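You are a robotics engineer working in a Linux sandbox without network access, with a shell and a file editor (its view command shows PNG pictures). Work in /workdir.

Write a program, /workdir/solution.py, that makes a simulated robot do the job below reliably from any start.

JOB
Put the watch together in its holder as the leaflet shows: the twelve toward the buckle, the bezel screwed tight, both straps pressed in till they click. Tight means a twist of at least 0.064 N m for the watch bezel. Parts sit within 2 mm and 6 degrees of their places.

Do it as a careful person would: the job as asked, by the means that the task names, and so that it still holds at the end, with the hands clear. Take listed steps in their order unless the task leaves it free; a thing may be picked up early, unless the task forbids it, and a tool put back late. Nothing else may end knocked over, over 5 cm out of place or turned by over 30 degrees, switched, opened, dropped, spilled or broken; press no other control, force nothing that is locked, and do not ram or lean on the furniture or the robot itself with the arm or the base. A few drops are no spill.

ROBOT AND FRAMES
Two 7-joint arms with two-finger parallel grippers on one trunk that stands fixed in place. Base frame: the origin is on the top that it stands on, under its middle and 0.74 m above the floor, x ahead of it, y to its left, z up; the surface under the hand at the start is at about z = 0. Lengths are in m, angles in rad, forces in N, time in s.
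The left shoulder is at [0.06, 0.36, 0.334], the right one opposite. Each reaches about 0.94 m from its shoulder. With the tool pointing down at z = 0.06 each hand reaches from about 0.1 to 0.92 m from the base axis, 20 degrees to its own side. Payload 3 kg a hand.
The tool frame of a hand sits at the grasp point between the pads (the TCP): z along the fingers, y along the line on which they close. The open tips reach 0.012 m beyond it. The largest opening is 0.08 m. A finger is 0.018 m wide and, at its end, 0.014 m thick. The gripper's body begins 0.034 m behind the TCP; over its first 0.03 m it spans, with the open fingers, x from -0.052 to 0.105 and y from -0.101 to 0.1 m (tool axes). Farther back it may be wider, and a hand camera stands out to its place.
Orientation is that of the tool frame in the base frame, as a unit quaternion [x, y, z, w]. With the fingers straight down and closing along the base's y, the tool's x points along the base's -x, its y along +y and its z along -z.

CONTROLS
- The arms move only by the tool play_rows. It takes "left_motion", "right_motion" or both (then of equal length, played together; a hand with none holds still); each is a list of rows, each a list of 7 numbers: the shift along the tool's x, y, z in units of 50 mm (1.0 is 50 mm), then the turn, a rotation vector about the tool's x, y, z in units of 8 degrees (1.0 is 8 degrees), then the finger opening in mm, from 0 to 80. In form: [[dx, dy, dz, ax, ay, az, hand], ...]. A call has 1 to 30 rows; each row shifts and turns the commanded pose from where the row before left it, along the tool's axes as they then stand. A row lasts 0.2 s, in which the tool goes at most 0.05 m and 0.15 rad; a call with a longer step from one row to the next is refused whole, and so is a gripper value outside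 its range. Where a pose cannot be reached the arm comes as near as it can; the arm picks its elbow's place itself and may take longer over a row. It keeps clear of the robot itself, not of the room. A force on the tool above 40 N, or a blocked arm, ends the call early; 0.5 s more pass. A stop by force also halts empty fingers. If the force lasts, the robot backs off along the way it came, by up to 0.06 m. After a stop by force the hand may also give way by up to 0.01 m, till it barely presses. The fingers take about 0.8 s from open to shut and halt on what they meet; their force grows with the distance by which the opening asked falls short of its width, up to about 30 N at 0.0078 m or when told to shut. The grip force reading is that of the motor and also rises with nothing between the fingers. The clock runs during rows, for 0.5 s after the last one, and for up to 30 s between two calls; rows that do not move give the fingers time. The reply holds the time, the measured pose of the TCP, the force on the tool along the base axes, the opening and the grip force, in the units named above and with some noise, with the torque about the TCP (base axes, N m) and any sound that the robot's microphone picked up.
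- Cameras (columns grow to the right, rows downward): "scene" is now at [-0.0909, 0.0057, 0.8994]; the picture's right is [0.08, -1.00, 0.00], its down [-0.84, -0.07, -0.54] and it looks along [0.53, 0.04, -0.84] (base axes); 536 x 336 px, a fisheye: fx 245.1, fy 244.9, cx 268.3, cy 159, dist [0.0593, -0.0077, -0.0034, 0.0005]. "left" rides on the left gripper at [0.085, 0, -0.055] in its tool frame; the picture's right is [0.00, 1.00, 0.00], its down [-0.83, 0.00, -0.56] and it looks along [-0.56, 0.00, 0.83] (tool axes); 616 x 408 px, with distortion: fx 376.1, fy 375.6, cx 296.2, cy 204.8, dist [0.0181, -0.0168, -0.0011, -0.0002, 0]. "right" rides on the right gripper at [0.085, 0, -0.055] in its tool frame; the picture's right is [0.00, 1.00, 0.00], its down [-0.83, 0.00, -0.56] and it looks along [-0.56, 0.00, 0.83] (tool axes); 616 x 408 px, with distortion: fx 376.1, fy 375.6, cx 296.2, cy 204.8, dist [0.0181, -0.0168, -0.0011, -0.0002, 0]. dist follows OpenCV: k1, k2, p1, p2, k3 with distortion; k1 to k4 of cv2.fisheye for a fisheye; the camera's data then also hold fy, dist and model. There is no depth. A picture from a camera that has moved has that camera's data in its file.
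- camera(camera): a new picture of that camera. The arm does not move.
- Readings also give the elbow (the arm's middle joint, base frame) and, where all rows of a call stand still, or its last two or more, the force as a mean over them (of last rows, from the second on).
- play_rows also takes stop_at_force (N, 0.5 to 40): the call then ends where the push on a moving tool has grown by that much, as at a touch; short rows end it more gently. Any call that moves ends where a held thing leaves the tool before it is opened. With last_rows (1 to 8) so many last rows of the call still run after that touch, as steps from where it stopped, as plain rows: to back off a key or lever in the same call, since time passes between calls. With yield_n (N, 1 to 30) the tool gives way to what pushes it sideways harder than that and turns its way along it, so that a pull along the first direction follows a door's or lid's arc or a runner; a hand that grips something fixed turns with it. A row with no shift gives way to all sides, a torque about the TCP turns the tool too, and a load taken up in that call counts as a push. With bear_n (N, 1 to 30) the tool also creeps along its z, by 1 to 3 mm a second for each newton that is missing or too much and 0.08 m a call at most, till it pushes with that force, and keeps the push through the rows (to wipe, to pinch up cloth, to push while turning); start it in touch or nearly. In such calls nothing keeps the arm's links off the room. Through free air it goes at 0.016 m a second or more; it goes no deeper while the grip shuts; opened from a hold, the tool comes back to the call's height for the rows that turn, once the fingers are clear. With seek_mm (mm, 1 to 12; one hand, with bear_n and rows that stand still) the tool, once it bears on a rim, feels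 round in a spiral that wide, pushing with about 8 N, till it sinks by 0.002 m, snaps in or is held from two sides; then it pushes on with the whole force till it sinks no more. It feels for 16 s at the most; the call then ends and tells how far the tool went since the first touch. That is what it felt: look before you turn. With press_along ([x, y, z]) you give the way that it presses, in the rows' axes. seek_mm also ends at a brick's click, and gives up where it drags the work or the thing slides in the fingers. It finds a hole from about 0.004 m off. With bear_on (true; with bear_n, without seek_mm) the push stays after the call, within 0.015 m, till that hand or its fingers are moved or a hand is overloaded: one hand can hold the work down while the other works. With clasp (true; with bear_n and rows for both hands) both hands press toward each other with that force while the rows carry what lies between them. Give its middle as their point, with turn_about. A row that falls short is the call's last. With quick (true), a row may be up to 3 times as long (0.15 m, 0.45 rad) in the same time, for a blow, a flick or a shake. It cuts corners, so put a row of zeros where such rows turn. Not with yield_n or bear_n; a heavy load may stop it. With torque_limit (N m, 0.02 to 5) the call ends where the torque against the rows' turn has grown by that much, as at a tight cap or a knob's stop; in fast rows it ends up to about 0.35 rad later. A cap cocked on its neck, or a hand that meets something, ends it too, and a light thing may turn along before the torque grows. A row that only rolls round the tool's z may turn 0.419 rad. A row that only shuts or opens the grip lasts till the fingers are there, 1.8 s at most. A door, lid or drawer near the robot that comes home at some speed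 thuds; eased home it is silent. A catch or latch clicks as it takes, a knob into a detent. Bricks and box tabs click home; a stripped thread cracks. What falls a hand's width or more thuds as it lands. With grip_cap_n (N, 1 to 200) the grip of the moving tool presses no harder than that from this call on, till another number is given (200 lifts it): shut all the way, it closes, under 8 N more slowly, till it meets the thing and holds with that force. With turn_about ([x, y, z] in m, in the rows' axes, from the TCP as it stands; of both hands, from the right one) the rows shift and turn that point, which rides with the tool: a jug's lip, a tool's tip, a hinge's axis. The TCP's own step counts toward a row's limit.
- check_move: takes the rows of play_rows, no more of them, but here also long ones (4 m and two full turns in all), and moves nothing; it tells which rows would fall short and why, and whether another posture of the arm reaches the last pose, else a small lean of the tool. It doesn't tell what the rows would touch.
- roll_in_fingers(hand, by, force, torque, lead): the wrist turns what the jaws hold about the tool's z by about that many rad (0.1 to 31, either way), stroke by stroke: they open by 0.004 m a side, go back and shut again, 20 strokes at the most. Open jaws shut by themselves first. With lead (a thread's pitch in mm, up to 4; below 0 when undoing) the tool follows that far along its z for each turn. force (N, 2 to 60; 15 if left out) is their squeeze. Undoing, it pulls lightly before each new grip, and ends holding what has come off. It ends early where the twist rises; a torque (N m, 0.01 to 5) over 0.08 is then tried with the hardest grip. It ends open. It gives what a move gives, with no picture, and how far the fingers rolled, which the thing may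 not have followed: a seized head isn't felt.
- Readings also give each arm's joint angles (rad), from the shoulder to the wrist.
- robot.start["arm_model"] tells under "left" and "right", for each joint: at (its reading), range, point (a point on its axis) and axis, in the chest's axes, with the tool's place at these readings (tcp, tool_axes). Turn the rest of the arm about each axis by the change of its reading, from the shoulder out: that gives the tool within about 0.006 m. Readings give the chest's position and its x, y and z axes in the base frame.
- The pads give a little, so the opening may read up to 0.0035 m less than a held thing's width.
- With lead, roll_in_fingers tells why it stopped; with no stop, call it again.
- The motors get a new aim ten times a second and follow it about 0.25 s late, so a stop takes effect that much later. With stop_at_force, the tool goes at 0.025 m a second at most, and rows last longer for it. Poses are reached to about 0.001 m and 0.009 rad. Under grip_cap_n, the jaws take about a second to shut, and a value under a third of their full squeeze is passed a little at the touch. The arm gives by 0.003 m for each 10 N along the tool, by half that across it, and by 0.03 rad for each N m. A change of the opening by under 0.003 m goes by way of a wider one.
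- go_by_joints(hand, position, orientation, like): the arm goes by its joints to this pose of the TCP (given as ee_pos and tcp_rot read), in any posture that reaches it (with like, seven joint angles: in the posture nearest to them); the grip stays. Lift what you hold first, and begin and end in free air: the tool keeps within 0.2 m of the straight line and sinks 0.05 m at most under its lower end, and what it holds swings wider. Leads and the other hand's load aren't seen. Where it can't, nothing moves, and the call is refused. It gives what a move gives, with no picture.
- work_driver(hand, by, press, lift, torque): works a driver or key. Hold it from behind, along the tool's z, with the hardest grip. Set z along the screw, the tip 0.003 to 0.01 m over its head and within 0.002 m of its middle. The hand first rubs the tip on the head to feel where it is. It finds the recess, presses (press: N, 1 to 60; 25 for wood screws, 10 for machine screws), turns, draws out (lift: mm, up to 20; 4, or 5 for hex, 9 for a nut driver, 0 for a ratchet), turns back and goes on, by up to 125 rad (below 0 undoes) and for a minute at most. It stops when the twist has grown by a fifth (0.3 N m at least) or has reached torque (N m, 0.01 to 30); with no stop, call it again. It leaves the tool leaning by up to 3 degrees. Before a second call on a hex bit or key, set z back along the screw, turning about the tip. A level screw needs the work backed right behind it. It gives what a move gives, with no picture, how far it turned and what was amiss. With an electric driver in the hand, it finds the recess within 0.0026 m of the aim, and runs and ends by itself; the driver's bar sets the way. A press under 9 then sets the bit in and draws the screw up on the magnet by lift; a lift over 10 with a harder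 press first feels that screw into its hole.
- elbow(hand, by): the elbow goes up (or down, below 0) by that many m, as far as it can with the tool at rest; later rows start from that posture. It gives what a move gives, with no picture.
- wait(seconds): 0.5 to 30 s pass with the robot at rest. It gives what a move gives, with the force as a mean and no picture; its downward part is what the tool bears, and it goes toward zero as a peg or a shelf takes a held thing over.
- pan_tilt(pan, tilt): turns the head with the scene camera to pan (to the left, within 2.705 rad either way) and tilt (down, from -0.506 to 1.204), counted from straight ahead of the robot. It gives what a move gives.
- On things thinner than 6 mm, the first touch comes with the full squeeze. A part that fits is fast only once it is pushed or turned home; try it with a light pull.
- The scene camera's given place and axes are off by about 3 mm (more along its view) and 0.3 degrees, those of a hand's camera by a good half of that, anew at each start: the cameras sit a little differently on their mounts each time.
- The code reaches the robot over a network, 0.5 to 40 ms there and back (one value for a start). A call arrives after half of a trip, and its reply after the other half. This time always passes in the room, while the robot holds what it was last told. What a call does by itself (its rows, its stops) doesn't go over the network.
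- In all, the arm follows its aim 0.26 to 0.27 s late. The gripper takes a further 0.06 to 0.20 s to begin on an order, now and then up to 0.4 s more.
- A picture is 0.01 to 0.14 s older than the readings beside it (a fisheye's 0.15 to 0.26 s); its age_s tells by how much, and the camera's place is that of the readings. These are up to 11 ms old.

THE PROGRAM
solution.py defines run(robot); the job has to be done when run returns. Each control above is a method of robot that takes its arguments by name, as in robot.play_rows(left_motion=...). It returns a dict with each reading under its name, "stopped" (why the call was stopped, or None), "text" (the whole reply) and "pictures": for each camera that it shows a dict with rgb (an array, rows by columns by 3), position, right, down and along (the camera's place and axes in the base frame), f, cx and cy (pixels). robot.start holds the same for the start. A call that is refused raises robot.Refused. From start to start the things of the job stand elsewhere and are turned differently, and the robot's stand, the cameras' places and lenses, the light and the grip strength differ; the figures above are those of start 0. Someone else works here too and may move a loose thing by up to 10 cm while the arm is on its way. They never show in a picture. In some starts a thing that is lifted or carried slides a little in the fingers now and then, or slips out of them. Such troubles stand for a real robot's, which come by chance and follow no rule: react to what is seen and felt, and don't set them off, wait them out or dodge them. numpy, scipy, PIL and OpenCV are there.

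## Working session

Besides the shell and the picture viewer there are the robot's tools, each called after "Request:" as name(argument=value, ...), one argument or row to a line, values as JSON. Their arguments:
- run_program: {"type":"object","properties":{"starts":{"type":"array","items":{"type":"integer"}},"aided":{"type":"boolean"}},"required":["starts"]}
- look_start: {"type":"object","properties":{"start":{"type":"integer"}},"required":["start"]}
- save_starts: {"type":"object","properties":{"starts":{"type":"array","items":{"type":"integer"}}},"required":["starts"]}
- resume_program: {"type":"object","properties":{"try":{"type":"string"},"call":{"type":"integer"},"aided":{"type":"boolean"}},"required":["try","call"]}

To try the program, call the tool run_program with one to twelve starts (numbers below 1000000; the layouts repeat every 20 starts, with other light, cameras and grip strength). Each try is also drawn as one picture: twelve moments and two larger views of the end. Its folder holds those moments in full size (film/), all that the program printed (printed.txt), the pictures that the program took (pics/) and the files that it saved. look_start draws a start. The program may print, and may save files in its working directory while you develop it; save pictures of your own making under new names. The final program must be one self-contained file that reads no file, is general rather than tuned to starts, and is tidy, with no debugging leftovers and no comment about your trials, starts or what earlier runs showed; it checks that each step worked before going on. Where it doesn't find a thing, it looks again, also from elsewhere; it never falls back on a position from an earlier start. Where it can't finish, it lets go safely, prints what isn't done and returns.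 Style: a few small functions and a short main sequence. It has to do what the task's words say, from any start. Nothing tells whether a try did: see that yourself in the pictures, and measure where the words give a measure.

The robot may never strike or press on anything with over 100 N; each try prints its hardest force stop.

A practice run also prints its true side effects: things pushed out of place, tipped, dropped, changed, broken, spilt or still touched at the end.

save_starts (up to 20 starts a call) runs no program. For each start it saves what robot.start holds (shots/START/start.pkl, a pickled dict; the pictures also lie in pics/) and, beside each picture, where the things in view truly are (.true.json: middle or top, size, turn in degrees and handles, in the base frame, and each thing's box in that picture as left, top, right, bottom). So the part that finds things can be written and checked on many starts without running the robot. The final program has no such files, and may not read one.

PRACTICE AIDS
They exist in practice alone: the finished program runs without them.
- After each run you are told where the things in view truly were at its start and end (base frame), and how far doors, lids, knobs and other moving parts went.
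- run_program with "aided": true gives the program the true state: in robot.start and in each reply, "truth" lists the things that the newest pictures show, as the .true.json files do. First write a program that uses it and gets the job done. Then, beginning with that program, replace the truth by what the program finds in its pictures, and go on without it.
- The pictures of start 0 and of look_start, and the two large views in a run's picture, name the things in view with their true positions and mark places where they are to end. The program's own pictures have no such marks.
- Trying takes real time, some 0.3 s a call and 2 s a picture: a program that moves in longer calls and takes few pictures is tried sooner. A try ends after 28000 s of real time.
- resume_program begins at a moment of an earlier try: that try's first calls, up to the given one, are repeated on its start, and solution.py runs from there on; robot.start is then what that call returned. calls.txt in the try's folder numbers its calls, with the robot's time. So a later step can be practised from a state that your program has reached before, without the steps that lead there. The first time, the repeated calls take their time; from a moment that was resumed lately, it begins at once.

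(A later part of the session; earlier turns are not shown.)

```bash
cd /workdir; cat src/d_arm.py src/e_bench.py
```

```text
# ---------------------------------------------------------------- the arms

class Arm:
    def __init__(self, robot, side, hear):
        self.robot, self.side, self.hear = robot, side, hear
        self.sign = 1 if side == 'right' else -1
        self.shoulder = SHOULDER * (1, -self.sign)
        self.reply = robot.start
        self.width = 80.0               # mm, the opening asked for
        self.load = None                # the part that it carries
        self.misses = 0                 # moves that fell short with the present part
        self.poised = False             # it is over the board, in a posture that has not let it down
        self.mount, self.trust = None, -1.0
        self.calibrate(View(robot.start['pictures'][side]))

    def read(self, name):
        return self.reply[f'{self.side}_{name}']

    def tool(self):
        return pose(*self.read('ee_pos'), turn=Rotation.from_quat(self.read('tcp_rot')).as_rotvec())

    def calibrate(self, view):
        """Finds how the camera sits on the hand, from where it sees the wide open fingers."""
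        tool, quality = fit(OPEN_PADS, [view], self.tool(), within(2.5, 0.2), pivot=self.tool(), rounds=40)
        if quality > self.trust:
            self.mount, self.trust = inverse(tool) @ view.frame, quality

    def look(self):
        view = View(self.robot.camera(camera=self.side)['pictures'][self.side])
        if self.trust < 0.85 and self.width == 80:
            self.calibrate(view)
        finger = FINGER_HULL + [0, self.read('opening') / 2, 0]
        return view.seen_from(self.mount).without(finger).without(finger * [1, -1, 1]).seen_from(self.tool() @ self.mount)

    def room(self, route):
        return min(ROOM, *(np.linalg.norm(place(tool)[:2] - self.shoulder) for tool in route))

    def bearing(self, point):
        dx, dy = point[:2] - self.shoulder
        return np.arctan2(dy, dx)

    def unfolded(self, tool):
        """The pose moved outward, if it is too near the shoulder."""
        return pose(*spin(self.bearing(place(tool)))[:3, 0] * (ROOM - self.room([tool]))) @ tool

    def state(self, tool):
        """Place, tilt and yaw of a tool pose, the yaw counted within the travel of the wrist."""
        tilt, yaw = split(tool @ FLIP)
        middle = self.sign * 125 * DEG
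        return np.r_[place(tool), tilt, middle + wrap(yaw - middle)]

    def strain(self, tool):
        """How far the wrist is from its easiest turn."""
        return abs(self.state(tool)[6] - self.sign * 90 * DEG)

    def rows(self, goals, step, turn=0.12):
        rows, here = [], self.tool()
        for goal in goals:
            start, end = self.state(here), self.state(goal)
            change = end - start
            count = max(np.linalg.norm(change[:3]) / step, np.linalg.norm(change[3:]) / turn, 1)
            for state in np.linspace(start, end, int(np.ceil(count)) + 1)[1:]:
                there = tool_at(state[:3], state[6], state[3:6])
                move = inverse(here) @ there
                roll = Rotation.from_matrix(move[:3, :3]).as_rotvec()
                rows.append(np.r_[place(move) / (50 * MM), roll / (8 * DEG), self.width].tolist())
                here = there
        return rows

    def reaches(self, *goals):
        rows = self.rows(goals, step=0.15, turn=0.6)
        return 'every row is in reach' in self.robot.check_move(**{f'{self.side}_motion': rows})['text']

    def play(self, rows, rest=1, **options):
        """Plays the rows and some still ones; tells why they were stopped, if they were."""
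        rows = rows + [[0.0] * 6 + [self.width]] * rest
        for first in range(0, len(rows), 30):
            self.reply = self.robot.play_rows(**{f'{self.side}_motion': rows[first:first + 30]}, **options)
            self.hear(str(self.reply.get('heard')))
            if self.reply['stopped']:
                break
        if self.load and ('left the tool' in str(self.reply['stopped']) or self.read('opening') < 10 * MM):
            self.let_go()
            raise Trouble('it slipped out of the fingers')
        return self.reply['stopped']

    def move(self, *goals, step=0.04):
        stopped = self.play(self.rows(goals, min(step, 0.015) if self.load else step))
        if stopped or np.linalg.norm(place(self.tool()) - place(goals[-1])) > 12 * MM:
            self.misses, self.poised = self.misses + 1, False
            raise Trouble(f'the {self.side} hand did not get where it should ({stopped})')

    def feel(self, goal, force=3.0, step=3 * MM):
        """Goes slowly to the goal; tells whether something was touched on the way."""
        return bool(self.play(self.rows([goal], step), stop_at_force=force))

    def settle(self, goal, tolerance, tries=12):
        """Small corrections till the TCP is within so many mm of the goal along each of its axes, or bears on something."""
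        for _ in range(tries):
            if np.linalg.norm(self.read('force')) > 5:
                return self.move(self.tool() @ pose(z=-2.5 * MM))
            error = place(inverse(self.tool()) @ goal)
            off = np.abs(error) > np.multiply(tolerance, MM)
            if not off.any():
                return
            shift = off * np.sign(error) * np.maximum(0.7 * np.abs(error), 0.3 * MM)
            self.move(self.tool() @ pose(*shift))

    def rise(self, height=CLEAR):
        """Straight up; after a move that fell short close to the shoulder, also outward."""
        if self.tool()[2, 3] < height - 5 * MM:
            self.move(at_height(self.unfolded(self.tool()) if self.misses else self.tool(), height), step=0.015)

    def grip(self, width, rest=1, **options):
        self.width = float(width)
        self.play([], rest, **options)

    def let_go(self):
        part, self.load = self.load, None
        part.frame = self.tool() @ part.held
        self.grip(part.width + 12)

    def swing(self, tool, like):
        """Goes by the joints, once the hand is above the leaflet's top."""
        if self.tool()[2, 3] < 0.3:
            self.play(self.rows([at_height(self.tool(), 0.36)], step=0.015 if self.load else 0.04))
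        self.reply = self.robot.go_by_joints(
            hand=self.side, position=place(tool).tolist(),
            orientation=Rotation.from_matrix(tool[:3, :3]).as_quat().tolist(), like=[float(q) for q in like])
        if self.reply['stopped']:
            raise Blocked(f'the {self.side} arm ran into something ({self.reply["stopped"]})')

    def park(self, facing=None):
        """Up and out of the way, with the narrow side of the shoulder toward the given point."""
        turn = 0.0 if facing is None else self.sign * self.bearing(facing)
        self.swing(tool_at((0.40, -0.42 * self.sign, 0.58), 0.0), [turn, -0.6, -turn, 2.0, 0.0, 1.7, 0.0])
        self.poised = False

    def come(self, point):
        """To high above the point, in the posture that reaches best."""
        turn = self.sign * self.bearing(point)
        self.swing(tool_at((*point[:2], 0.34), self.sign * 90 * DEG), [turn, -0.2, 0.0, 2.3, 0.0, 1.0, turn - 90 * DEG])
        self.poised = True

    def present(self, tool):
        """To a pose that points at the other hand, with the elbow tucked in, away from the walls."""
        self.swing(tool, [0.0, -0.45, 0.4, 2.75, 1.9, 1.4, -0.8 - self.sign * split(tool @ FLIP)[1]])


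# ---------------------------------------------------------------- finding things

@dataclass(eq=False)
class Thing:
    name: str
    outline: np.ndarray
    stand: np.ndarray = None            # the top of what it lies on at first
    inset: np.ndarray = None            # what shows of it in its seat
    seat: np.ndarray = None             # its place in the case's frame
    mount: Callable = None              # puts it there from the hand
    check: Callable = None              # tells whether it is there
    mend: Callable = None               # sets it right without lifting it ...
    leeway: float = 0.0                 # ... if it lies within so many mm of its seat
    round: bool = False                 # it looks the same however it is turned
    grips: tuple = ((0, 0, -4),)        # where the fingertips may hold it, the best first: mm in its own frame
    width: float = 36.0                 # mm between the fingers
    squeeze: float = 12.0               # N
    turns: tuple = tuple(range(0, 360, 15))     # of the hand on it, degrees
    frame: np.ndarray = None            # where it was last
    home: np.ndarray = None             # where it was seen first, in the case's frame
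    held: np.ndarray = None             # how it lies in the tool's frame
    missed: int = 0                     # tries in a row to pick it up from where it lies
    turned: float = 0.0                 # rad that it has been screwed in
    fast: bool = False                  # it was felt to be screwed tight, or heard to click home
    done: bool = False

    @property
    def is_strap(self):
        return self.mount is press_in

    def points(self, frame, margin=0.0):
        return carried(self.outline[:, :3] + margin * self.outline[:, 3:6], frame)

    def shows(self, view, leeway):
        """Whether one view bears out that the thing still is where it was, within so many mm."""
        frame, quality = fit(self.outline, [view], self.frame, within((1, 1, 0), (0, 0, 0 if self.round else 1)), rounds=16)
        return quality > 0.4 and apart(frame, self.frame) < leeway * MM


class Bench:
    """The board with the case and the loose parts, one arm at work and the other one parked."""

    def __init__(self, robot, parts):
        self.robot, self.parts = robot, parts
        self.arm, self.idle = Arm(robot, 'right', self.hear), Arm(robot, 'left', self.hear)
        self.case = Thing('case', CASE)
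        self.middle = None
        self.views = []                 # the latest pictures
        self.bumps = []                 # points at which the fingertips met something unforeseen
        self.present = None             # the part being worked on
        self.clicked = []

    def hear(self, sounds):
        """A snap is the present strap catching in the lugs; a pop is the last one that caught coming out again."""
        for sound in re.findall('snap|pop', sounds):
            if sound == 'snap' and self.present and self.present.is_strap:
                self.clicked.append(self.present)
                self.present.fast = True
            elif sound == 'pop' and self.clicked:
                strap = self.clicked.pop()
                strap.fast = strap.done = False

    @property
    def floor(self):
        return self.case.frame[2, 3] + FLOOR

    def seat(self, part):
        return self.case.frame @ part.seat

    def obstacles(self, part):
        """Points on top of all that may be in the way of the fingers: the holder, the stands and the other parts."""
        stands = [carried(other.stand, self.case.frame @ other.home) for other in self.parts if other.home is not None]
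        others = [other.points(other.frame) for other in self.parts if other is not part and other.frame is not None]
        return np.vstack([carried(np.vstack([HOLDER, BOARD_EDGE]), self.case.frame), *stands, *others, *self.bumps])

    def find_board(self):
        for pan, tilt in ((0.15, 1.15), (-0.3, 1.0), (0.6, 1.0), (0.0, 0.7)):
            self.robot.pan_tilt(pan=pan, tilt=tilt)
            views = [View(self.robot.camera(camera='scene')['pictures']['scene'])]
            frame = candidates(MAT, views, (0.35, 0.0), np.arange(0, 180, 10) * DEG, cell=4 * MM)[0]
            if score(MAT, views, frame[None], reach=6 * MM)[0] > 0.3:
                self.middle = place(at_height(frame, 0.0))
                return
        raise Trouble('the board is not in sight')

    def prepare(self):
        """Parks the arms, finds the board and takes stock of what lies on it."""
        self.arm.park()
        self.idle.park()
        self.find_board()
        self.arm.come(self.middle + STATIONS[0])
        views = self.survey(STATIONS[0])
        self.case.frame = next(iter(self.search(self.case, views, tilt=8)), None)
        near = self.view_case()
        self.case.frame = max(self.case.frame, self.case.frame @ spin(np.pi), key=lambda frame: score(CROWN, near, frame[None])[0])
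        self.middle = place(at_height(self.case.frame @ MIDDLE, 0.0))
        for part in sorted(self.parts, key=lambda part: part.outline is GLASS):
            for frame in self.search(part, views, tilt=8)[:1]:
                part.frame, part.home = frame, inverse(self.case.frame) @ frame

    def choose(self, routes):
        """The first of routes(arm), lists of tool poses, that an arm can follow. The arms change over if the idle one does better."""
        arms = [self.arm] if self.arm.load else [self.arm, self.idle]
        for arm in sorted(arms, key=lambda arm: (arm.misses // 2, -arm.room(routes(arm)[0]))):
            options = routes(arm)
            if arm is self.idle:
                self.arm.park(facing=self.middle)
                self.arm, self.idle = self.idle, self.arm
            if not arm.poised:
                arm.come(self.middle + STATIONS[0])
            if arm.reaches(*options[0]):
                return options[0]
            self.idle.park(facing=place(options[0][0]))
            for route in options:
                if arm.reaches(*route):
                    return route
        raise Trouble('it is out of reach')

    def pictures(self, routes):
        self.arm.rise()
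        self.views = []
        for tool in self.choose(routes):
            self.arm.move(tool)
            self.views.append(self.arm.look())
        return self.views

    def survey(self, station):
        """Two views from above that take in the whole board. An arm that cannot leave this to the other keeps its elbow in."""
        def routes(arm):
            centres = [tool_at(self.middle + station, arm.sign * yaw * DEG) for yaw in (180, 135, 90)]
            pairs = [[centre @ pose(y=side) for side in (-0.06, 0.06)] for centre in centres]
            return [[arm.unfolded(tool) if arm.load else tool for tool in pair] for pair in pairs]
        self.arm.rise(0.2)
        return self.pictures(routes)

    def close_up(self, thing, frame):
        """Two near views of a thing, with the hand clear of the leaflet behind the board and whatever it holds kept level."""
        x, y, z = np.minimum(thing.points(frame).mean(axis=0), (1, 1, 0.04))

        def routes(arm):
            attitude = pose(*-place(arm.tool())) @ arm.tool() if arm.load else tool_at((0, 0, 0), arm.sign * 90 * DEG)
            centres = [pose(min(x + out, self.middle[0] + 0.025), y, z) @ spin(arm.sign * turn * DEG) @ attitude
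                       for turn in (0, 45, -45, 90, -90) for out in (0.0, 0.03, 0.06)]
            return [[at_height(centre @ pose(-0.02, side, z - CLEAR), CLEAR) for side in (-0.05, 0.05)] for centre in centres]
        return self.pictures(routes)

    def search(self, thing, views, tilt=25, on_edge=False):
        """Where the thing may lie, or stand on its edge, the best match first.

        Look-alikes are left out: the case's mouth for a ring, the pale stands for the glass, one strap for the other."""
        taken = [self.case.frame] if thing.leeway else []
        for other in self.parts:
            if other is not thing and thing.outline is GLASS and other.home is not None:
                taken.append(self.case.frame @ other.home)
            if other is not thing and thing.is_strap and other.is_strap and other.frame is not None:
                views = [view.without(other.points(other.frame, margin=4 * MM)) for view in views]
        yaws = [split(self.case.frame)[1]] if thing.round else np.arange(0, 360, 10) * DEG
        if thing is self.case and thing.frame is not None:
            yaws = split(thing.frame)[1] + np.arange(-60, 61, 10) * DEG
        pitch = tilt if np.ptp(thing.outline[:, 0]) < 50 * MM else 6        # a long thing may roll, but hardly stands on end
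        spread, tips = within((3, 3, 5), (tilt, pitch, 0 if thing.round else 7)), [pose()]
        if on_edge and thing.is_strap:
            tips = [pose(turn=(roll * DEG, 0, 0)) for roll in (-60, 60)]
        elif on_edge:
            spread, tips = within(8, (20, 20, 0)), [spin(yaw * DEG) @ pose(turn=(90 * DEG, 0, 0)) for yaw in range(0, 180, 45)]
        fits = [fit(thing.outline, views, guess @ tip, spread, rounds=12 + tilt // 2, count=160)
                for guess in candidates(thing.outline, views, self.middle, yaws, count=8) for tip in tips]
        return [frame for frame, quality in sorted(fits, key=lambda found: -found[1])
                if quality > 0.35 and all(apart(frame, other) > max(thing.leeway, 4) * MM for other in taken)]

    def confirm(self, thing, guess):
        """Looks closely whether the thing is there, and if so notes its exact frame."""
        views = self.close_up(thing, guess)
        upright = thing is self.case
        if upright:
            guess = level(guess)
            views = [view.without(carried(HEAD, guess)) for view in views]
        for shift, turn in ((2.5, 4), (7, 15)):
            tilt = 0 if upright else turn
            frame, quality = fit(thing.outline, views, guess, within(shift, (tilt, tilt, 0 if thing.round else turn)))
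            if quality > GOOD:
                thing.frame = frame
                return True
        return False

    def guesses(self, thing):
        """Where to look for a thing: where it was, then round about there, then from one station after the other."""
        def matches(views):
            yield from self.search(thing, views)[:2]
            yield from self.search(thing, views, on_edge=True)[:1]

        if thing.frame is not None:
            yield thing.frame
            yield from matches(self.views)
        for station in STATIONS:
            yield from matches(self.survey(station))

    def locate(self, thing):
        tried = []
        for guess in self.guesses(thing):
            if all(np.linalg.norm(place(guess) - place(other)) > 5 * MM for other in tried):
                tried.append(guess)
                if self.confirm(thing, guess):
                    return True
        return False

    def view_case(self):
        if not self.locate(self.case):
            raise Trouble('the case is not in sight')
        return self.views
```

```bash
cd /workdir; cat src/f_steps.py src/g_main.py
```

```text
# ---------------------------------------------------------------- picking up and carrying

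def tips_at(tool, height):
    """The tool moved up or down till the lowest corner of its fingertips is at this height."""
    lowest = carried(np.array([(9 * MM, 0, TIP), (-9 * MM, 0, TIP)]), tool)[:, 2].min()
    return pose(z=height - lowest) @ tool


def clash(bench, tool, opening, obstacles):
    """By how many mm the open fingers would reach into the obstacles, or the gripper's body into them, the leaflet or a shoulder."""
    x, y, z = carried(obstacles, inverse(tool)).T / MM
    depth, out = TIP / MM - z, np.abs(y) - opening / 2
    under = (np.abs(x) < 10.5) & (-1.5 < out) & (out < 15.5 + 0.15 * depth)
    body = carried(BODY, tool)
    ahead, _, above = (body - bench.middle).T / MM
    gaps = np.linalg.norm(np.abs(body[:, :2]) - SHOULDER, axis=1) / MM
    return max(0, *depth[under], *(30 - above), *(ahead - np.polyval(LEAFLET, above)), *(105 - gaps))


def grasps(bench, part, frame, obstacles):
    """Tool poses that take the part as it lies at this frame, each after its rank; the first figure tells how badly it fits (0 is well).

    The fingers point down and close level. On a stand they may lean away from the leaflet; for a slanting part they reach deeper."""
    bottom = carried(part.outline[:, :3] * (1, 1, 0), frame)[:, 2].min()
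    floor = min(bottom, bench.floor)
    ways = []
    for choice, grip in enumerate(part.grips):
        for turn in part.turns:
            hold = frame @ pose(*np.multiply(grip, MM), turn=turn * DEG * UP)
            tips = raised(level(hold), -5 * np.sin(slant(frame)))
            tips = at_height(tips, max(tips[2, 3], floor - 1 * MM)) @ FLIP
            for lean in (0, 5, 10, 15) if bottom > floor + 8 * MM else (0,):
                tool = tips @ pose(turn=(-np.sign(tips[0, 1]) * lean * DEG, 0, 0)) @ pose(z=-TIP)
                flaws = round(abs(hold[2, 1]) / 0.5) + round(clash(bench, tool, part.width + 14, obstacles) / 5)
                ways.append(((flaws, choice, lean), tool))
    return ways


def misfit(bench, part, frame, obstacles):
    return min(flaws for (flaws, *_), _ in grasps(bench, part, frame, obstacles))


def grasp_routes(bench, arm, part):
    """The ways to take a part to its seat that fit about as well as any, the best first."""
    ways = []
    for marks, pick in grasps(bench, part, part.frame, bench.obstacles(part)):
        put = bench.seat(part) @ inverse(level(part.frame)) @ pick
        ways.append(((*marks, arm.strain(pick) + arm.strain(put)),
                     [at_height(pick, HOVER), pick, at_height(pick, HOVER), at_height(put, HOVER), put]))
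    ways.sort(key=rank)
    return [route for (flaws, *_), route in ways if flaws <= ways[0][0][0] + 1]


def close_on(arm, part):
    arm.grip(0, grip_cap_n=part.squeeze)
    if not -3 < arm.read('opening') / MM - part.width < 5:
        arm.grip(part.width + 14)
        part.frame = None
        raise Trouble('the fingers did not close on it')


def pick_up(bench, part):
    over, grasp = bench.choose(lambda arm: grasp_routes(bench, arm, part))[:2]
    arm = bench.arm
    arm.width = part.width + 14
    arm.move(over)
    if not part.shows(arm.look(), leeway=2.5):
        raise Trouble('it is no longer there')
    if arm.feel(grasp):
        if arm.tool()[2, 3] > grasp[2, 3] + 4.5 * MM:
            bench.bumps.append(carried(MM * np.array([(0, side * (arm.width / 2 + 7), 12) for side in (-1, 1)]), arm.tool()))
            raise Trouble('something is in the way of the fingers')
        grasp = at_height(grasp, arm.tool()[2, 3] + 1 * MM)
    arm.settle(grasp, (1.0, 0.5, 0.7))
    close_on(arm, part)
    held = inverse(arm.tool()) @ part.frame
    part.held, arm.load = pose(y=-carried(np.array([(place(inverse(held))[0], 0, MM)]), held)[0, 1]) @ held, part
    if arm.feel(raised(arm.tool(), 10), force=5):
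        arm.let_go()
        raise Trouble('it is caught on something')


def aim(bench, part):
    """Carries the part over its seat; gives the tool pose that seats it, from a fresh look at the case and at the part in the fingers."""
    arm = bench.arm
    arm.rise(HOVER)
    arm.move(at_height(bench.seat(part) @ inverse(part.held), HOVER))
    views = [arm.look()]
    if not bench.case.shows(views[0].without(part.points(arm.tool() @ part.held)).without(carried(HEAD, bench.case.frame)), leeway=1.2):
        views = bench.view_case()
    views = [view.seen_from(arm.mount) for view in views]
    spread = within((2.5, 0.5, 2.5), (1.5, 6, 0 if part.round else 2))
    held, quality = fit(part.outline, views, part.held, spread, pivot=pose(z=0.8 * TIP))
    if quality > max(0.5, score(part.outline, views, part.held[None])[0] + 0.1):
        part.held = held
    return bench.seat(part) @ inverse(part.held)


def approach(arm, tool, tolerance, tries=12):
    arm.move(at_height(tool, max(HOVER, tool[2, 3] + 6 * MM)), raised(tool, 6), step=0.02)
    arm.settle(raised(tool, 6), 1.2)
    arm.move(tool, step=2 * MM)
    arm.settle(tool, tolerance, tries)


def lay_down(bench, tools):
    """Lowers the held part to the first of these tool poses that is in reach, or till it touches, and lets it go."""
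    arm = bench.arm
    arm.rise(HOVER)
    over, low = bench.choose(lambda arm: [[at_height(tool, HOVER), tool] for tool in tools])
    arm.move(over)
    arm.settle(over, 1.2)
    arm.feel(low, force=2.5, step=2 * MM)
    arm.let_go()


# ---------------------------------------------------------------- parts that have fallen

def lay_flat(bench, part):
    """Sets a part that hangs aslant in the fingers on a bare spot, where it comes to lie flat."""
    here, obstacles = bench.arm.tool(), bench.obstacles(part)
    tools = [tips_at(pose(*place(spot)) @ spin(turn * DEG) @ pose(*-place(here)) @ here, bench.floor + 1 * MM)
             for spot in bench.case.frame @ CLEARINGS for turn in (0, 45, -45, 90, -90)]
    tools.sort(key=lambda tool: (round(clash(bench, tool, part.width + 18, obstacles) / 5), round(apart(tool, here), 2)))
    lay_down(bench, tools)
    part.frame = at_height(level(part.frame), bench.floor)


def way_out(bench, part, pad):
    """A short chain of small shifts for the pad on the part, which brings it past the obstacles to where it can be grasped.

    The part follows only about half as far as the pad goes, so where there is room the chain is gone twice."""
    flat, obstacles = level(part.frame), bench.obstacles(part)
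    both = np.vstack([part.points(flat, margin=-4 * MM), pad])
    tree = cKDTree(obstacles[obstacles[:, 2] > part.points(part.frame)[:, 2].mean() + 1 * MM, :2])
    queue, seen = [(0, [(0, 0)])], set()

    def shift(cell):
        return pose(*flat[:3, :2] @ cell * 5 * MM)

    def scrape(cell, points=both):
        return np.sum(tree.query(carried(points, shift(cell))[:, :2])[0] < 3 * MM)

    @cache
    def open_at(cell):
        return misfit(bench, part, shift(cell) @ flat, obstacles) == 0

    while queue and len(seen) < 2000:
        cost, path = heappop(queue)
        x, y = path[-1]
        if (x, y) not in seen and shift((x, y))[0, 3] < 8 * MM:          # never on toward the leaflet
            seen.add((x, y))
            if len(path) > 3 and not scrape((x, y)) and all(open_at((x + i, y + j)) for i, j in ((0, 0), (2, 0), (-2, 0), (0, 1), (0, -1))):
                again = takewhile(lambda cell: not scrape(cell, pad), [(x + i, y + j) for i, j in path[1:]])
                return [shift(cell) for cell in [*path, *again][:20]]
            for cell in ((x + 1, y), (x - 1, y), (x, y + 1), (x, y - 1)):
                heappush(queue, (cost + 1 + 2 * scrape(cell), path + [cell]))
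    raise Trouble('it is hemmed in')


def set_down(arm, over, low):
    """Brings the shut fingers straight down; tells whether they touched something."""
    arm.width = 0.0
    arm.move(over)
    arm.settle(over, 1.0)
    return arm.feel(low, force=2.5, step=2 * MM)


def drag(bench, part):
    """Draws a part that the fingers cannot get round into the open, under their shut tips."""
    obstacles = bench.obstacles(part)
    middle = at_height(level(part.frame @ pose(*part.outline[:, :3].mean(axis=0))), bench.floor)
    tools = [middle @ pose(y=side * MM) @ spin(turn * DEG) @ FLIP @ pose(z=-TIP) for side in (0, 5, -5, 9, -9) for turn in (90, 270, 0, 180)]
    tools.sort(key=lambda tool: round(clash(bench, tool, 0, obstacles) / 4))
    over, low = bench.choose(lambda arm: [[at_height(tool, HOVER), tool] for tool in tools if arm.strain(tool) < 120 * DEG])
    arm, shifts = bench.arm, way_out(bench, part, carried(flat_top((-8, 8), (-13, 13), 0), low))
    set_down(arm, over, raised(low, -8))
    arm.play(arm.rows([shift @ arm.tool() for shift in shifts], step=2.6 * MM), bear_n=3)
    part.frame = pose(*place(shifts[-1]) / 2) @ level(part.frame)


def shove(bench, part):
    """Pushes a strap that leans on something along its length, so that it comes off."""
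    obstacles, flat = bench.obstacles(part), at_height(level(part.frame), bench.floor + 3 * MM)
    tree, ways = cKDTree(obstacles[obstacles[:, 2] > flat[2, 3], :2]), []
    for end, way in ((0.0, 1), (part.outline[:, 0].max(), -1)):
        crowd = np.sum(tree.query(part.points(flat @ pose(x=way * 60 * MM))[:, :2])[0] < 3 * MM)
        for side, turn in product((0, 4, -4, 8, -8), (90, 270)):
            sweep = [flat @ pose(end + way * x * MM, side * MM) @ spin(turn * DEG) @ FLIP @ pose(z=-TIP) for x in (-22, 0, 22, 46)]
            ways.append(((round(max(clash(bench, tool, 0, obstacles) for tool in sweep) / 4), crowd), sweep))
    over, low, end = bench.choose(lambda arm: [[at_height(sweep[0], HOVER), sweep[0], sweep[-1]] for _, sweep in sorted(ways, key=rank)])
    if set_down(bench.arm, over, low):
        raise Trouble('something is in the way of the fingers')
    bench.arm.feel(end)
    part.frame = pose(*place(end) - place(low)) @ flat


def loosen(bench, part):
    """Gets a part out of a tight spot. For a strap that does not lie flat, the two ways take turns."""
    (shove if part.is_strap and slant(part.frame) > 20 * DEG and part.missed % 2 else drag)(bench, part)


def topple(bench, part):
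    """A strap that stands on its edge shows too little of itself to be recognised, so the best match will do."""
    found = bench.search(part, bench.survey(STATIONS[0]), on_edge=True)
    if not found:
        raise Trouble('it is not in sight')
    part.frame = found[0]
    loosen(bench, part)


def take_over(bench, part):
    """The idle hand takes a strap from behind, clear of the fingers that hold it, and is the working one from then on."""
    giver, taker = bench.arm, bench.idle
    frame = giver.tool() @ part.held @ pose(z=2.5 * MM, turn=(np.pi, 0, 0))
    holds = [pose(*np.multiply(grip, MM), turn=turn * DEG * UP) @ FLIP @ pose(z=-TIP) for grip in part.grips for turn in part.turns]
    tool = frame @ min(holds, key=lambda hold: (abs(place(inverse(giver.tool()) @ frame @ hold)[0]) < 26 * MM,
                                                round(taker.strain(bench.seat(part) @ hold))))
    taker.present(tool @ pose(z=-0.08))
    taker.width = part.width + 20
    taker.move(tool @ pose(z=-0.03))
    if taker.feel(tool):
        raise Trouble('the hands are in each other\'s way')
    taker.settle(tool, (1.0, 0.5, 1.0))
    close_on(taker, part)
    giver.let_go()
    part.frame, part.held, taker.load = None, inverse(taker.tool()) @ frame, part
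    bench.arm, bench.idle = taker, giver


def turn_over(bench, part):
    """Turns a strap face up by passing it from hand to hand."""
    sign = bench.arm.sign
    bench.arm.come(MEETING)
    bench.arm.present(tool_at(MEETING, sign * 90 * DEG, tilt=(sign * 90 * DEG, 0, 0)))
    try:
        take_over(bench, part)
    finally:
        bench.idle.play(bench.idle.rows([bench.idle.tool() @ pose(z=-0.06)], step=0.015))
        bench.idle.park()
        bench.arm.come(bench.middle + STATIONS[0])


# ---------------------------------------------------------------- the parts that lie loose in the case

def drop_in(bench, part):
    """The fingers do not fit into the case, so they let the part go just over its mouth."""
    low = tips_at(aim(bench, part), bench.case.frame[2, 3] + 1.5 * MM)
    approach(bench.arm, raised(low, 3), (0.8, 0.8, 1.5))
    if not bench.arm.feel(low, step=1.5 * MM):
        bench.arm.settle(low, (0.8, 0.8, 1.0))
    bench.arm.let_go()


def over_case(bench, yaw, millimetres):
    return tips_at(tool_at(place(bench.case.frame), yaw * DEG), bench.case.frame[2, 3] + millimetres * MM)


def nudge(bench, part):
    """Draws the fingertips together just over the mouth, to push in a part that hangs on its edge."""
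    bench.view_case()
    arm = bench.arm
    for yaw in (45, 135):
        tool = over_case(bench, arm.sign * yaw, 1.2)
        arm.width = 72.0
        approach(arm, raised(tool, 10), 1.0)
        if not arm.feel(tool, step=1.5 * MM):
            arm.settle(tool, (1.0, 1.0, 0.4))
        arm.grip(36, grip_cap_n=3)
        arm.grip(50)
        arm.rise()


def looks_seated(bench, part):
    views = bench.view_case()
    frame, quality = fit(part.inset, views, bench.seat(part), within(0.7, (0, 0, 0 if part.round else 3)))
    error = inverse(bench.seat(part)) @ frame
    return quality > GOOD and np.linalg.norm(place(error)) < 2 * MM and abs(split(error)[1]) < 4 * DEG


def feels_seated(bench, part):
    """The glass hardly shows, so the shut fingers feel whether its top is level with the mouth."""
    bench.view_case()
    arm = bench.arm
    arm.width = 0.0
    flush = over_case(bench, arm.sign * 90, 0)
    approach(arm, raised(flush, 7), 1.0)
    arm.feel(raised(flush, -3), force=2.5, step=1 * MM)
    top = arm.tool()[2, 3] - flush[2, 3]
    arm.rise()
    arm.grip(60)
    return -0.9 * MM < top < 1.7 * MM


# ---------------------------------------------------------------- the bezel and the straps

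def screw_on(bench, part):
    """Lowers the bezel gently till it is round the case's neck, then screws it down."""
    arm, tool = bench.arm, aim(bench, part)
    approach(arm, raised(tool, 7), (0.4, 0.4, 1.0), tries=25)
    neck = raised(tool, 4.5)[2, 3]
    for _ in range(4):
        if arm.tool()[2, 3] < neck or arm.feel(at_height(arm.tool(), neck - 0.8 * MM), force=2, step=0.6 * MM):
            break
    if arm.tool()[2, 3] > neck:
        raise Trouble('it does not go onto the thread')
    arm.let_go()
    tighten(bench, part)


def twist(arm):
    """Turns on a little, as a stop lets the wrist spring back; gives the twist that then rests on the bezel."""
    arm.play(arm.rows([arm.tool() @ spin(10 * DEG)], step=MM, turn=0.05))
    return arm.read('ft_torque')[2]


def stroke(arm, part, start, end):
    """Grips the bezel, turns it from the one pose toward the other and lets go; tells whether it withstood the full twist."""
    arm.move(start)
    arm.settle(start, (0.5, 0.4, 0.8))
    close_on(arm, part)
    rows = arm.rows([pose(*place(arm.tool()) - place(end)) @ end], step=MM)
    stopped = 'torque' in str(arm.play(rows, torque_limit=TIGHT, bear_n=2))
    part.turned += arm.state(start)[6] - arm.state(arm.tool())[6]
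    tight = stopped and any(twist(arm) > TIGHT for _ in range(4))
    arm.grip(part.width + 14)
    return tight


def tighten(bench, part):
    """Turns the bezel clockwise till it is tight. The light grip slides before the thread can strip.

    If it seizes early, it may be pinching the glass on the edge of the mouth: it is backed off, so that the glass can drop in."""
    bench.arm.rise(HOVER)
    start, end = bench.choose(lambda arm: [[over_case(bench, arm.sign * middle + yaw, -1) for yaw in (70, -70)] for middle in (90, 120, 150)])
    arm = bench.arm
    arm.width = part.width + 14
    approach(arm, raised(start, 8), 1.0)
    if not any(stroke(arm, part, start, end) for _ in range(12)):
        raise Trouble('it does not get tight')
    if part.turned < THREAD_LENGTH:
        for _ in range(int(part.turned / (140 * DEG))):
            stroke(arm, part, end, start)
        raise Trouble('it seized before the end of its thread')
    part.fast = True


def lay_out(bench, part):
    """Lays a strap on its bar or, if this arm cannot get there, on a stand that is free, leaning away from the leaflet."""
    spots = [bench.seat(part) @ pose(x=12 * MM)]
    for other in bench.parts:
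        if other.is_strap and other.home is not None and (other is part or other.done):
            home = bench.case.frame @ other.home @ pose(x=other.stand[:, 0].mean() - part.stand[:, 0].mean())
            spots.append(pose(*place(home), turn=(0, -10 * DEG, 0)) @ spin(split(home)[1]))
    lay_down(bench, spots @ inverse(part.held))


def coax(arm, part, seat):
    """For a strap that has not clicked at the first push: feels for the gap, slides it to and fro under pressure, then eases it."""
    arm.play([], rest=3, bear_n=6, seek_mm=3)
    for shift in (0.0, -1.2, 1.2, 1.2, -1.2):
        if not part.fast:
            arm.play(arm.rows([pose(*seat[:3, 0] * shift * MM) @ arm.tool()], step=0.5 * MM), rest=3, bear_n=5)
    if not part.fast:
        arm.move(raised(arm.tool(), 2), step=1 * MM)


def press_in(bench, part):
    """Presses the rolled end down between the lugs till it clicks. That takes a square hold, so a strap is first laid on its bar."""
    arm, seat = bench.arm, bench.seat(part)
    tool = seat @ inverse(part.held)
    square = slant(FLIP @ part.held) < 4 * DEG and abs(place(inverse(part.held))[0] / MM - part.grips[0][0]) < 4
    on_bar = part.frame is not None and apart(part.frame, seat) < 25 * MM
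    if part.fast:                       # it lay between the lugs and caught as it was lifted: straight back down
        tool = at_height(arm.tool(), tool[2, 3])
    elif on_bar and fit(STITCHES, bench.views, part.frame, within((0, 0.4, 0.4), (1, 0, 0.3)), rounds=10)[1] < 0.25:
        return turn_over(bench, part)
    elif not (on_bar and square):
        return lay_out(bench, part)
    else:
        arm.grip(0, grip_cap_n=25)
        arm.move(raised(tool, 5.5), step=2 * MM)
        arm.settle(raised(tool, 5.5), (0.5, 0.3, 0.7), tries=25)
    arm.feel(raised(tool, -3), force=5, step=1.5 * MM)
    if not part.fast:
        coax(arm, part, seat)
    arm.let_go()


def is_tight(bench, part):
    return part.fast and looks_seated(bench, part)


def is_clicked(bench, part):
    frame, quality = fit(part.outline, bench.view_case(), bench.seat(part), within(1.0, 2))
    return part.fast and quality > 0.5 and apart(frame, bench.seat(part)) < 4 * MM


# ---------------------------------------------------------------- the job

def watch_parts():
    """The parts in the order of the leaflet."""
    loose = dict(mount=drop_in, mend=nudge, leeway=12)
    strap = dict(mount=press_in, check=is_clicked, mend=topple, grips=[(x, 0, -4) for x in (24, 40, 10, 68, 83)], width=20, turns=(0, 180))
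    lugs = pose(25 * MM, 0, -10 * MM)
    return [
        Thing('spacer ring', SPACER, round_top(16), SPACER_INSET, pose(z=-9 * MM), check=looks_seated, round=True, **loose),
        Thing('movement', DIAL, round_top(11), DIAL_INSET, pose(z=-9 * MM), check=looks_seated, grips=[(0, 0, 1)], **loose),
        Thing('dial rim', RIM, round_top(16.5), RIM, pose(z=-4 * MM), check=looks_seated, round=True, **loose),
        Thing('glass', GLASS, round_top(11), None, pose(z=-2 * MM), check=feels_seated, round=True, **loose),
        Thing('bezel', BEZEL, round_top(22), BEZEL, pose(z=-5 * MM), screw_on, is_tight, tighten, leeway=1.5, round=True, grips=[(0, 0, 3.3)], width=47),
        Thing('buckle strap', BUCKLE_STRAP, flat_top((2, 62), (-6, 6), 0), None, lugs, **strap),
        Thing('long strap', LONG_STRAP, flat_top((4, 99), (-6, 6), 0), None, spin(np.pi) @ lugs, **strap)]


def attempt(bench, part):
    """One go at a part from wherever it is: in the hand, nearly in its seat, or somewhere on the board."""
    def nearly_seated():
        return part.frame is not None and apart(part.frame, bench.seat(part)) < part.leeway * MM

    if not bench.arm.load:
        part.missed += 1
        if nearly_seated() or not bench.locate(part) or nearly_seated():
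            part.frame = None
            return part.mend(bench, part)
        if part.missed % 4 == 0 or misfit(bench, part, part.frame, bench.obstacles(part)) > (0 if part.is_strap else 2):
            return loosen(bench, part)
        pick_up(bench, part)
        part.missed = 0
        if not part.is_strap and slant(part.frame) > 8 * DEG:
            return lay_flat(bench, part)
    part.mount(bench, part)


@contextmanager
def noted(part):
    try:
        yield
    except Trouble as trouble:
        print(f'{part.name}: {trouble}')


def assemble(bench, part):
    bench.present, bench.arm.misses, bench.idle.misses = part, 0, 0
    for _ in range(20):
        with noted(part):
            if bench.arm.load or not part.fast:
                attempt(bench, part)
        with noted(part):
            bench.arm.rise(HOVER)
            if not bench.arm.load and part.check(bench, part):
                part.frame, part.done = bench.seat(part), True
                return
    raise Trouble(f'the {part.name} could not be fitted')


def run(robot):
    parts = watch_parts()
    bench = Bench(robot, parts)
    try:
        bench.prepare()
        for part in 2 * parts:          # the second round is for a strap that has come out again
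            if not part.done:
                assemble(bench, part)
    except (Trouble, Blocked, robot.Refused) as trouble:
        print(f'Stopped: {trouble}.')
    try:
        if bench.arm.load:
            lay_flat(bench, bench.arm.load)
        bench.arm.park()
    except (Trouble, Blocked, robot.Refused) as trouble:
        print(f'The hand could not be drawn back: {trouble}.')
    undone = ', '.join(part.name for part in parts if not part.done)
    print(f'Not done: {undone}.' if undone else 'The watch is together.')
```

```bash
cd /workdir; cat dev/harness.py; cat dev/exp_slip1.py; ls runs/071_start256; wc -l runs/071_start256/log.txt; cat runs/071_start256/printed.txt | cut -c1-200 | head -60
```

```text
# ======== development harness
import pickle as _pickle, time as _time, sys as _sys, re as _re
_KNOWN = _re.compile(r'(t|left_.*?|right_.*?|chest .*?|head pan, tilt|.* joints allow .*?):')
np.set_printoptions(suppress=True, linewidth=220, precision=1, sign=' ')
_LOG = open('log.txt', 'w'); _SHOTS = []; _ST = dict(n=0, truth={}, truth_now={}, t=0, pics=0)
def _log(*a): print(f"[{_ST['n']:3d} {_ST['t']:4.0f}s]", *a, file=_LOG, flush=True)
def _desc(f):
    t, y = split(f if f[2, 2] > 0 else f @ FLIP); return np.r_[place(f) * 1000, t[:2] / DEG, y / DEG]
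class _Spy:
    def __init__(s, r): s._r = r; s.start = r.start; s.Refused = r.Refused
    def __getattr__(s, k):
        def call(**kw):
            _ST['n'] += 1
            out = getattr(s._r, k)(**kw)
            _ST['t'] = out.get('t', _ST['t'])
            extra = [l for l in str(out.get('text')).split('\n') if l and not l.startswith('stops so far') and not (l.startswith('hardest press') and _ST.get('hard') == l or l.startswith('hardest press') and _ST.update(hard=l)) and not _KNOWN.match(l)]
            if extra and k not in ('check_move', 'camera') and not out.get('stopped') or 'limit' in str(out.get('stopped')): _log('    TEXT', k, out.get('stopped'), extra)
            if k == 'check_move' and 'every row is in reach' not in out['text']: _log('    CHECK', [a for a in kw], out['text'][:300])
            if out.get('stopped') or out.get('heard') or _ST.get('torque'):
                _ST['torque'] = 'torque grew' in (out.get('stopped') or '')
                side = 'left' if 'left_motion' in kw or kw.get('hand') == 'left' else 'right'
                _log('   ', k, (out.get('stopped') or '').replace('the force on the tool changed by as much as was asked', 'TOUCH').split(';')[0][:90], 'HEARD', out.get('heard'), np.array(out[side + '_ee_pos']) * 1000, out[side + '_force'], out[side + '_ft_torque'], out[side + '_opening'], np.array(out[side + '_joint angles']))
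            for t in out.get('truth') or []:
                if 'size' in t and 'leaflet' not in t['name']:
                    v = np.r_[np.array(t['centre']) * 1000, t['yaw'], t['tilt']]
                    _ST['truth_now'][t['name']] = v
                    if t['name'] not in _ST['truth'] or np.abs(v - _ST['truth'][t['name']]).max() > 1.1:
                        if t['name'] in _ST['truth']: _log('        truth', t['name'], v)
                        _ST['truth'][t['name']] = v
            return out
        return call
def _name(E): return next((k for k, v in globals().items() if v is E and k.isupper()), '?')
_fit = fit
def fit(edges, views, guess, spread, pivot=None, **kw):
    f, q = _fit(edges, views, guess, spread, pivot, **kw)
    if 'count' not in kw:
        d = inverse(guess) @ f
        hand = pivot is not None and edges is not OPEN_PADS
        _log('  fit', _name(edges), 'IN HAND' if hand else _desc(f), f'q={q:.2f}', 'moved', (place(f) - place(guess)) * 1000,
             (guess[:3, :3] @ Rotation.from_matrix(d[:3, :3]).as_rotvec()) / DEG, f'q0={score(edges, views, guess[None])[0]:.2f}')
        _SHOTS.append(dict(fit=_name(edges), views=[v.picture.get('_id') for v in views], guess=guess, frame=f, hand=hand, q=q, n=_ST['n']))
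    return f, q
_look = Arm.look
def _look2(self):
    v = _look(self); v.picture['_id'] = len(_SHOTS)
    p = dict(v.picture); p['rgb'] = cv2.imencode('.png', p['rgb'])[1]
    _SHOTS.append(dict(pic=p, load=self.load and self.load.name, held=self.load and self.load.held, truth=dict(_ST['truth_now']), tool=self.tool(), mount=self.mount, opening=self.read('opening'), side=self.side, n=_ST['n']))
    return v
Arm.look = _look2
def _wrap(owner, name):
    f = owner[name] if isinstance(owner, dict) else getattr(owner, name)
    def g(*a, **k):
        n0 = _ST['n']
        if name not in ('settle', 'feel', 'grip'): _log('>', name, *[x.name for x in a if isinstance(x, Thing)])
        r = f(*a, **k)
        if name in ('settle', 'feel'): _log('   ', name, a[0].side, _ST['n'] - n0, 'calls, err', place(inverse(a[1]) @ a[0].tool()) * 1000, 'at', _desc(a[0].tool()), r or '')
        elif name == 'grip': _log('    grip', a[1], a[0].read('opening'), a[0].read('finger_force'), a[0].read('force'), a[0].read('ft_torque'), a[0].side, np.array(a[0].read('joint angles')))
        elif name in ('come', 'present'): _log('   ', a[0].side, np.array(a[0].read('joint angles')))
        elif isinstance(r, (bool, np.bool_)): _log('<', name, r)
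        elif name == 'way_out': _log('<', name, *[place(x)[:2] * 1000 for x in r[::2]])
        elif name == 'search': _log('<', name, *[_desc(x) for x in r[:2]])
        return r
    if isinstance(owner, dict): owner[name] = g
    else: setattr(owner, name, g)
for _n in ('settle', 'feel', 'grip', 'come', 'present'): _wrap(Arm, _n)
for _n in ('survey', 'search'): _wrap(Bench, _n)
for _n in ('pick_up', 'drop_in', 'nudge', 'looks_seated', 'feels_seated', 'screw_on', 'tighten', 'press_in', 'is_clicked', 'lay_down', 'coax', 'lay_out', 'drag', 'lay_flat', 'way_out', 'turn_over', 'take_over', 'topple', 'shove'): _wrap(globals(), _n)
_run = run
def run(robot):
    t0 = _time.time()
    try: _run(_Spy(robot))
    finally:
        _pickle.dump(_SHOTS, open('shots.pkl', 'wb'))
        print('last seen', *[f'{k}: {v}' for k, v in _ST['truth_now'].items()], sep='\n   ', file=_LOG, flush=True)
        print('calls', _ST['n'], 'robot s', round(_ST['t']), 'real s', round(_time.time() - t0))

# ======== experiment: drop one round part (chosen by the start) on purpose while it is carried; no straps
_play, _DROPS, _T0 = Arm.play, {}, _time.time()
def _play2(self, rows, rest=1, **options):
    if _time.time() - _T0 > 1500: raise Blocked('experiment timed out')
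    if 'rnd' not in _ST:
        _ST['rnd'] = np.random.default_rng(int(self.robot.start['pictures']['scene']['rgb'].sum()))
        _ST['which'] = _ST['rnd'].choice(['spacer', 'movement', 'rim', 'glass', 'bezel'], 2, replace=False)
    rnd, part = _ST['rnd'], self.load
    if part and any(k in part.name for k in _ST['which']) and part.name not in _DROPS and not options and 4 < len(rows) < 28 and np.abs(np.array(rows)[:, :2]).sum() > 1.0:
        _DROPS[part.name] = 1
        k = int(rnd.integers(1, len(rows)))
        rows = [list(r) for r in rows[:k + 3]]
        for r in rows[k:]: r[6] = part.width + 10
        self.reply = self.robot.play_rows(**{f'{self.side}_motion': rows + [[0.0] * 6 + [part.width + 10]] * 3})
        _log('DROP', part.name, _desc(self.tool()))
        print('DROP', part.name)
        return _play(self, [], 1)
    return _play(self, rows, rest, **options)
Arm.play = _play2
_wp = watch_parts
_assemble = assemble
def assemble(bench, part):
    if part.is_strap: part.done = True
    else: _assemble(bench, part)
calls.txt
film
film.png
log.txt
pics
printed.txt
shots.pkl
solution.py
534 runs/071_start256/log.txt
dial rim: it slipped out of the fingers
DROP glass
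glass: it slipped out of the fingers
glass: it is caught on something
glass: it is caught on something
glass: it is caught on something
glass: it is caught on something
glass: it is caught on something
glass: it is caught on something
glass: it is caught on something
DROP bezel
bezel: it slipped out of the fingers
The watch is together.
calls 707 robot s 877 real s 1072
```

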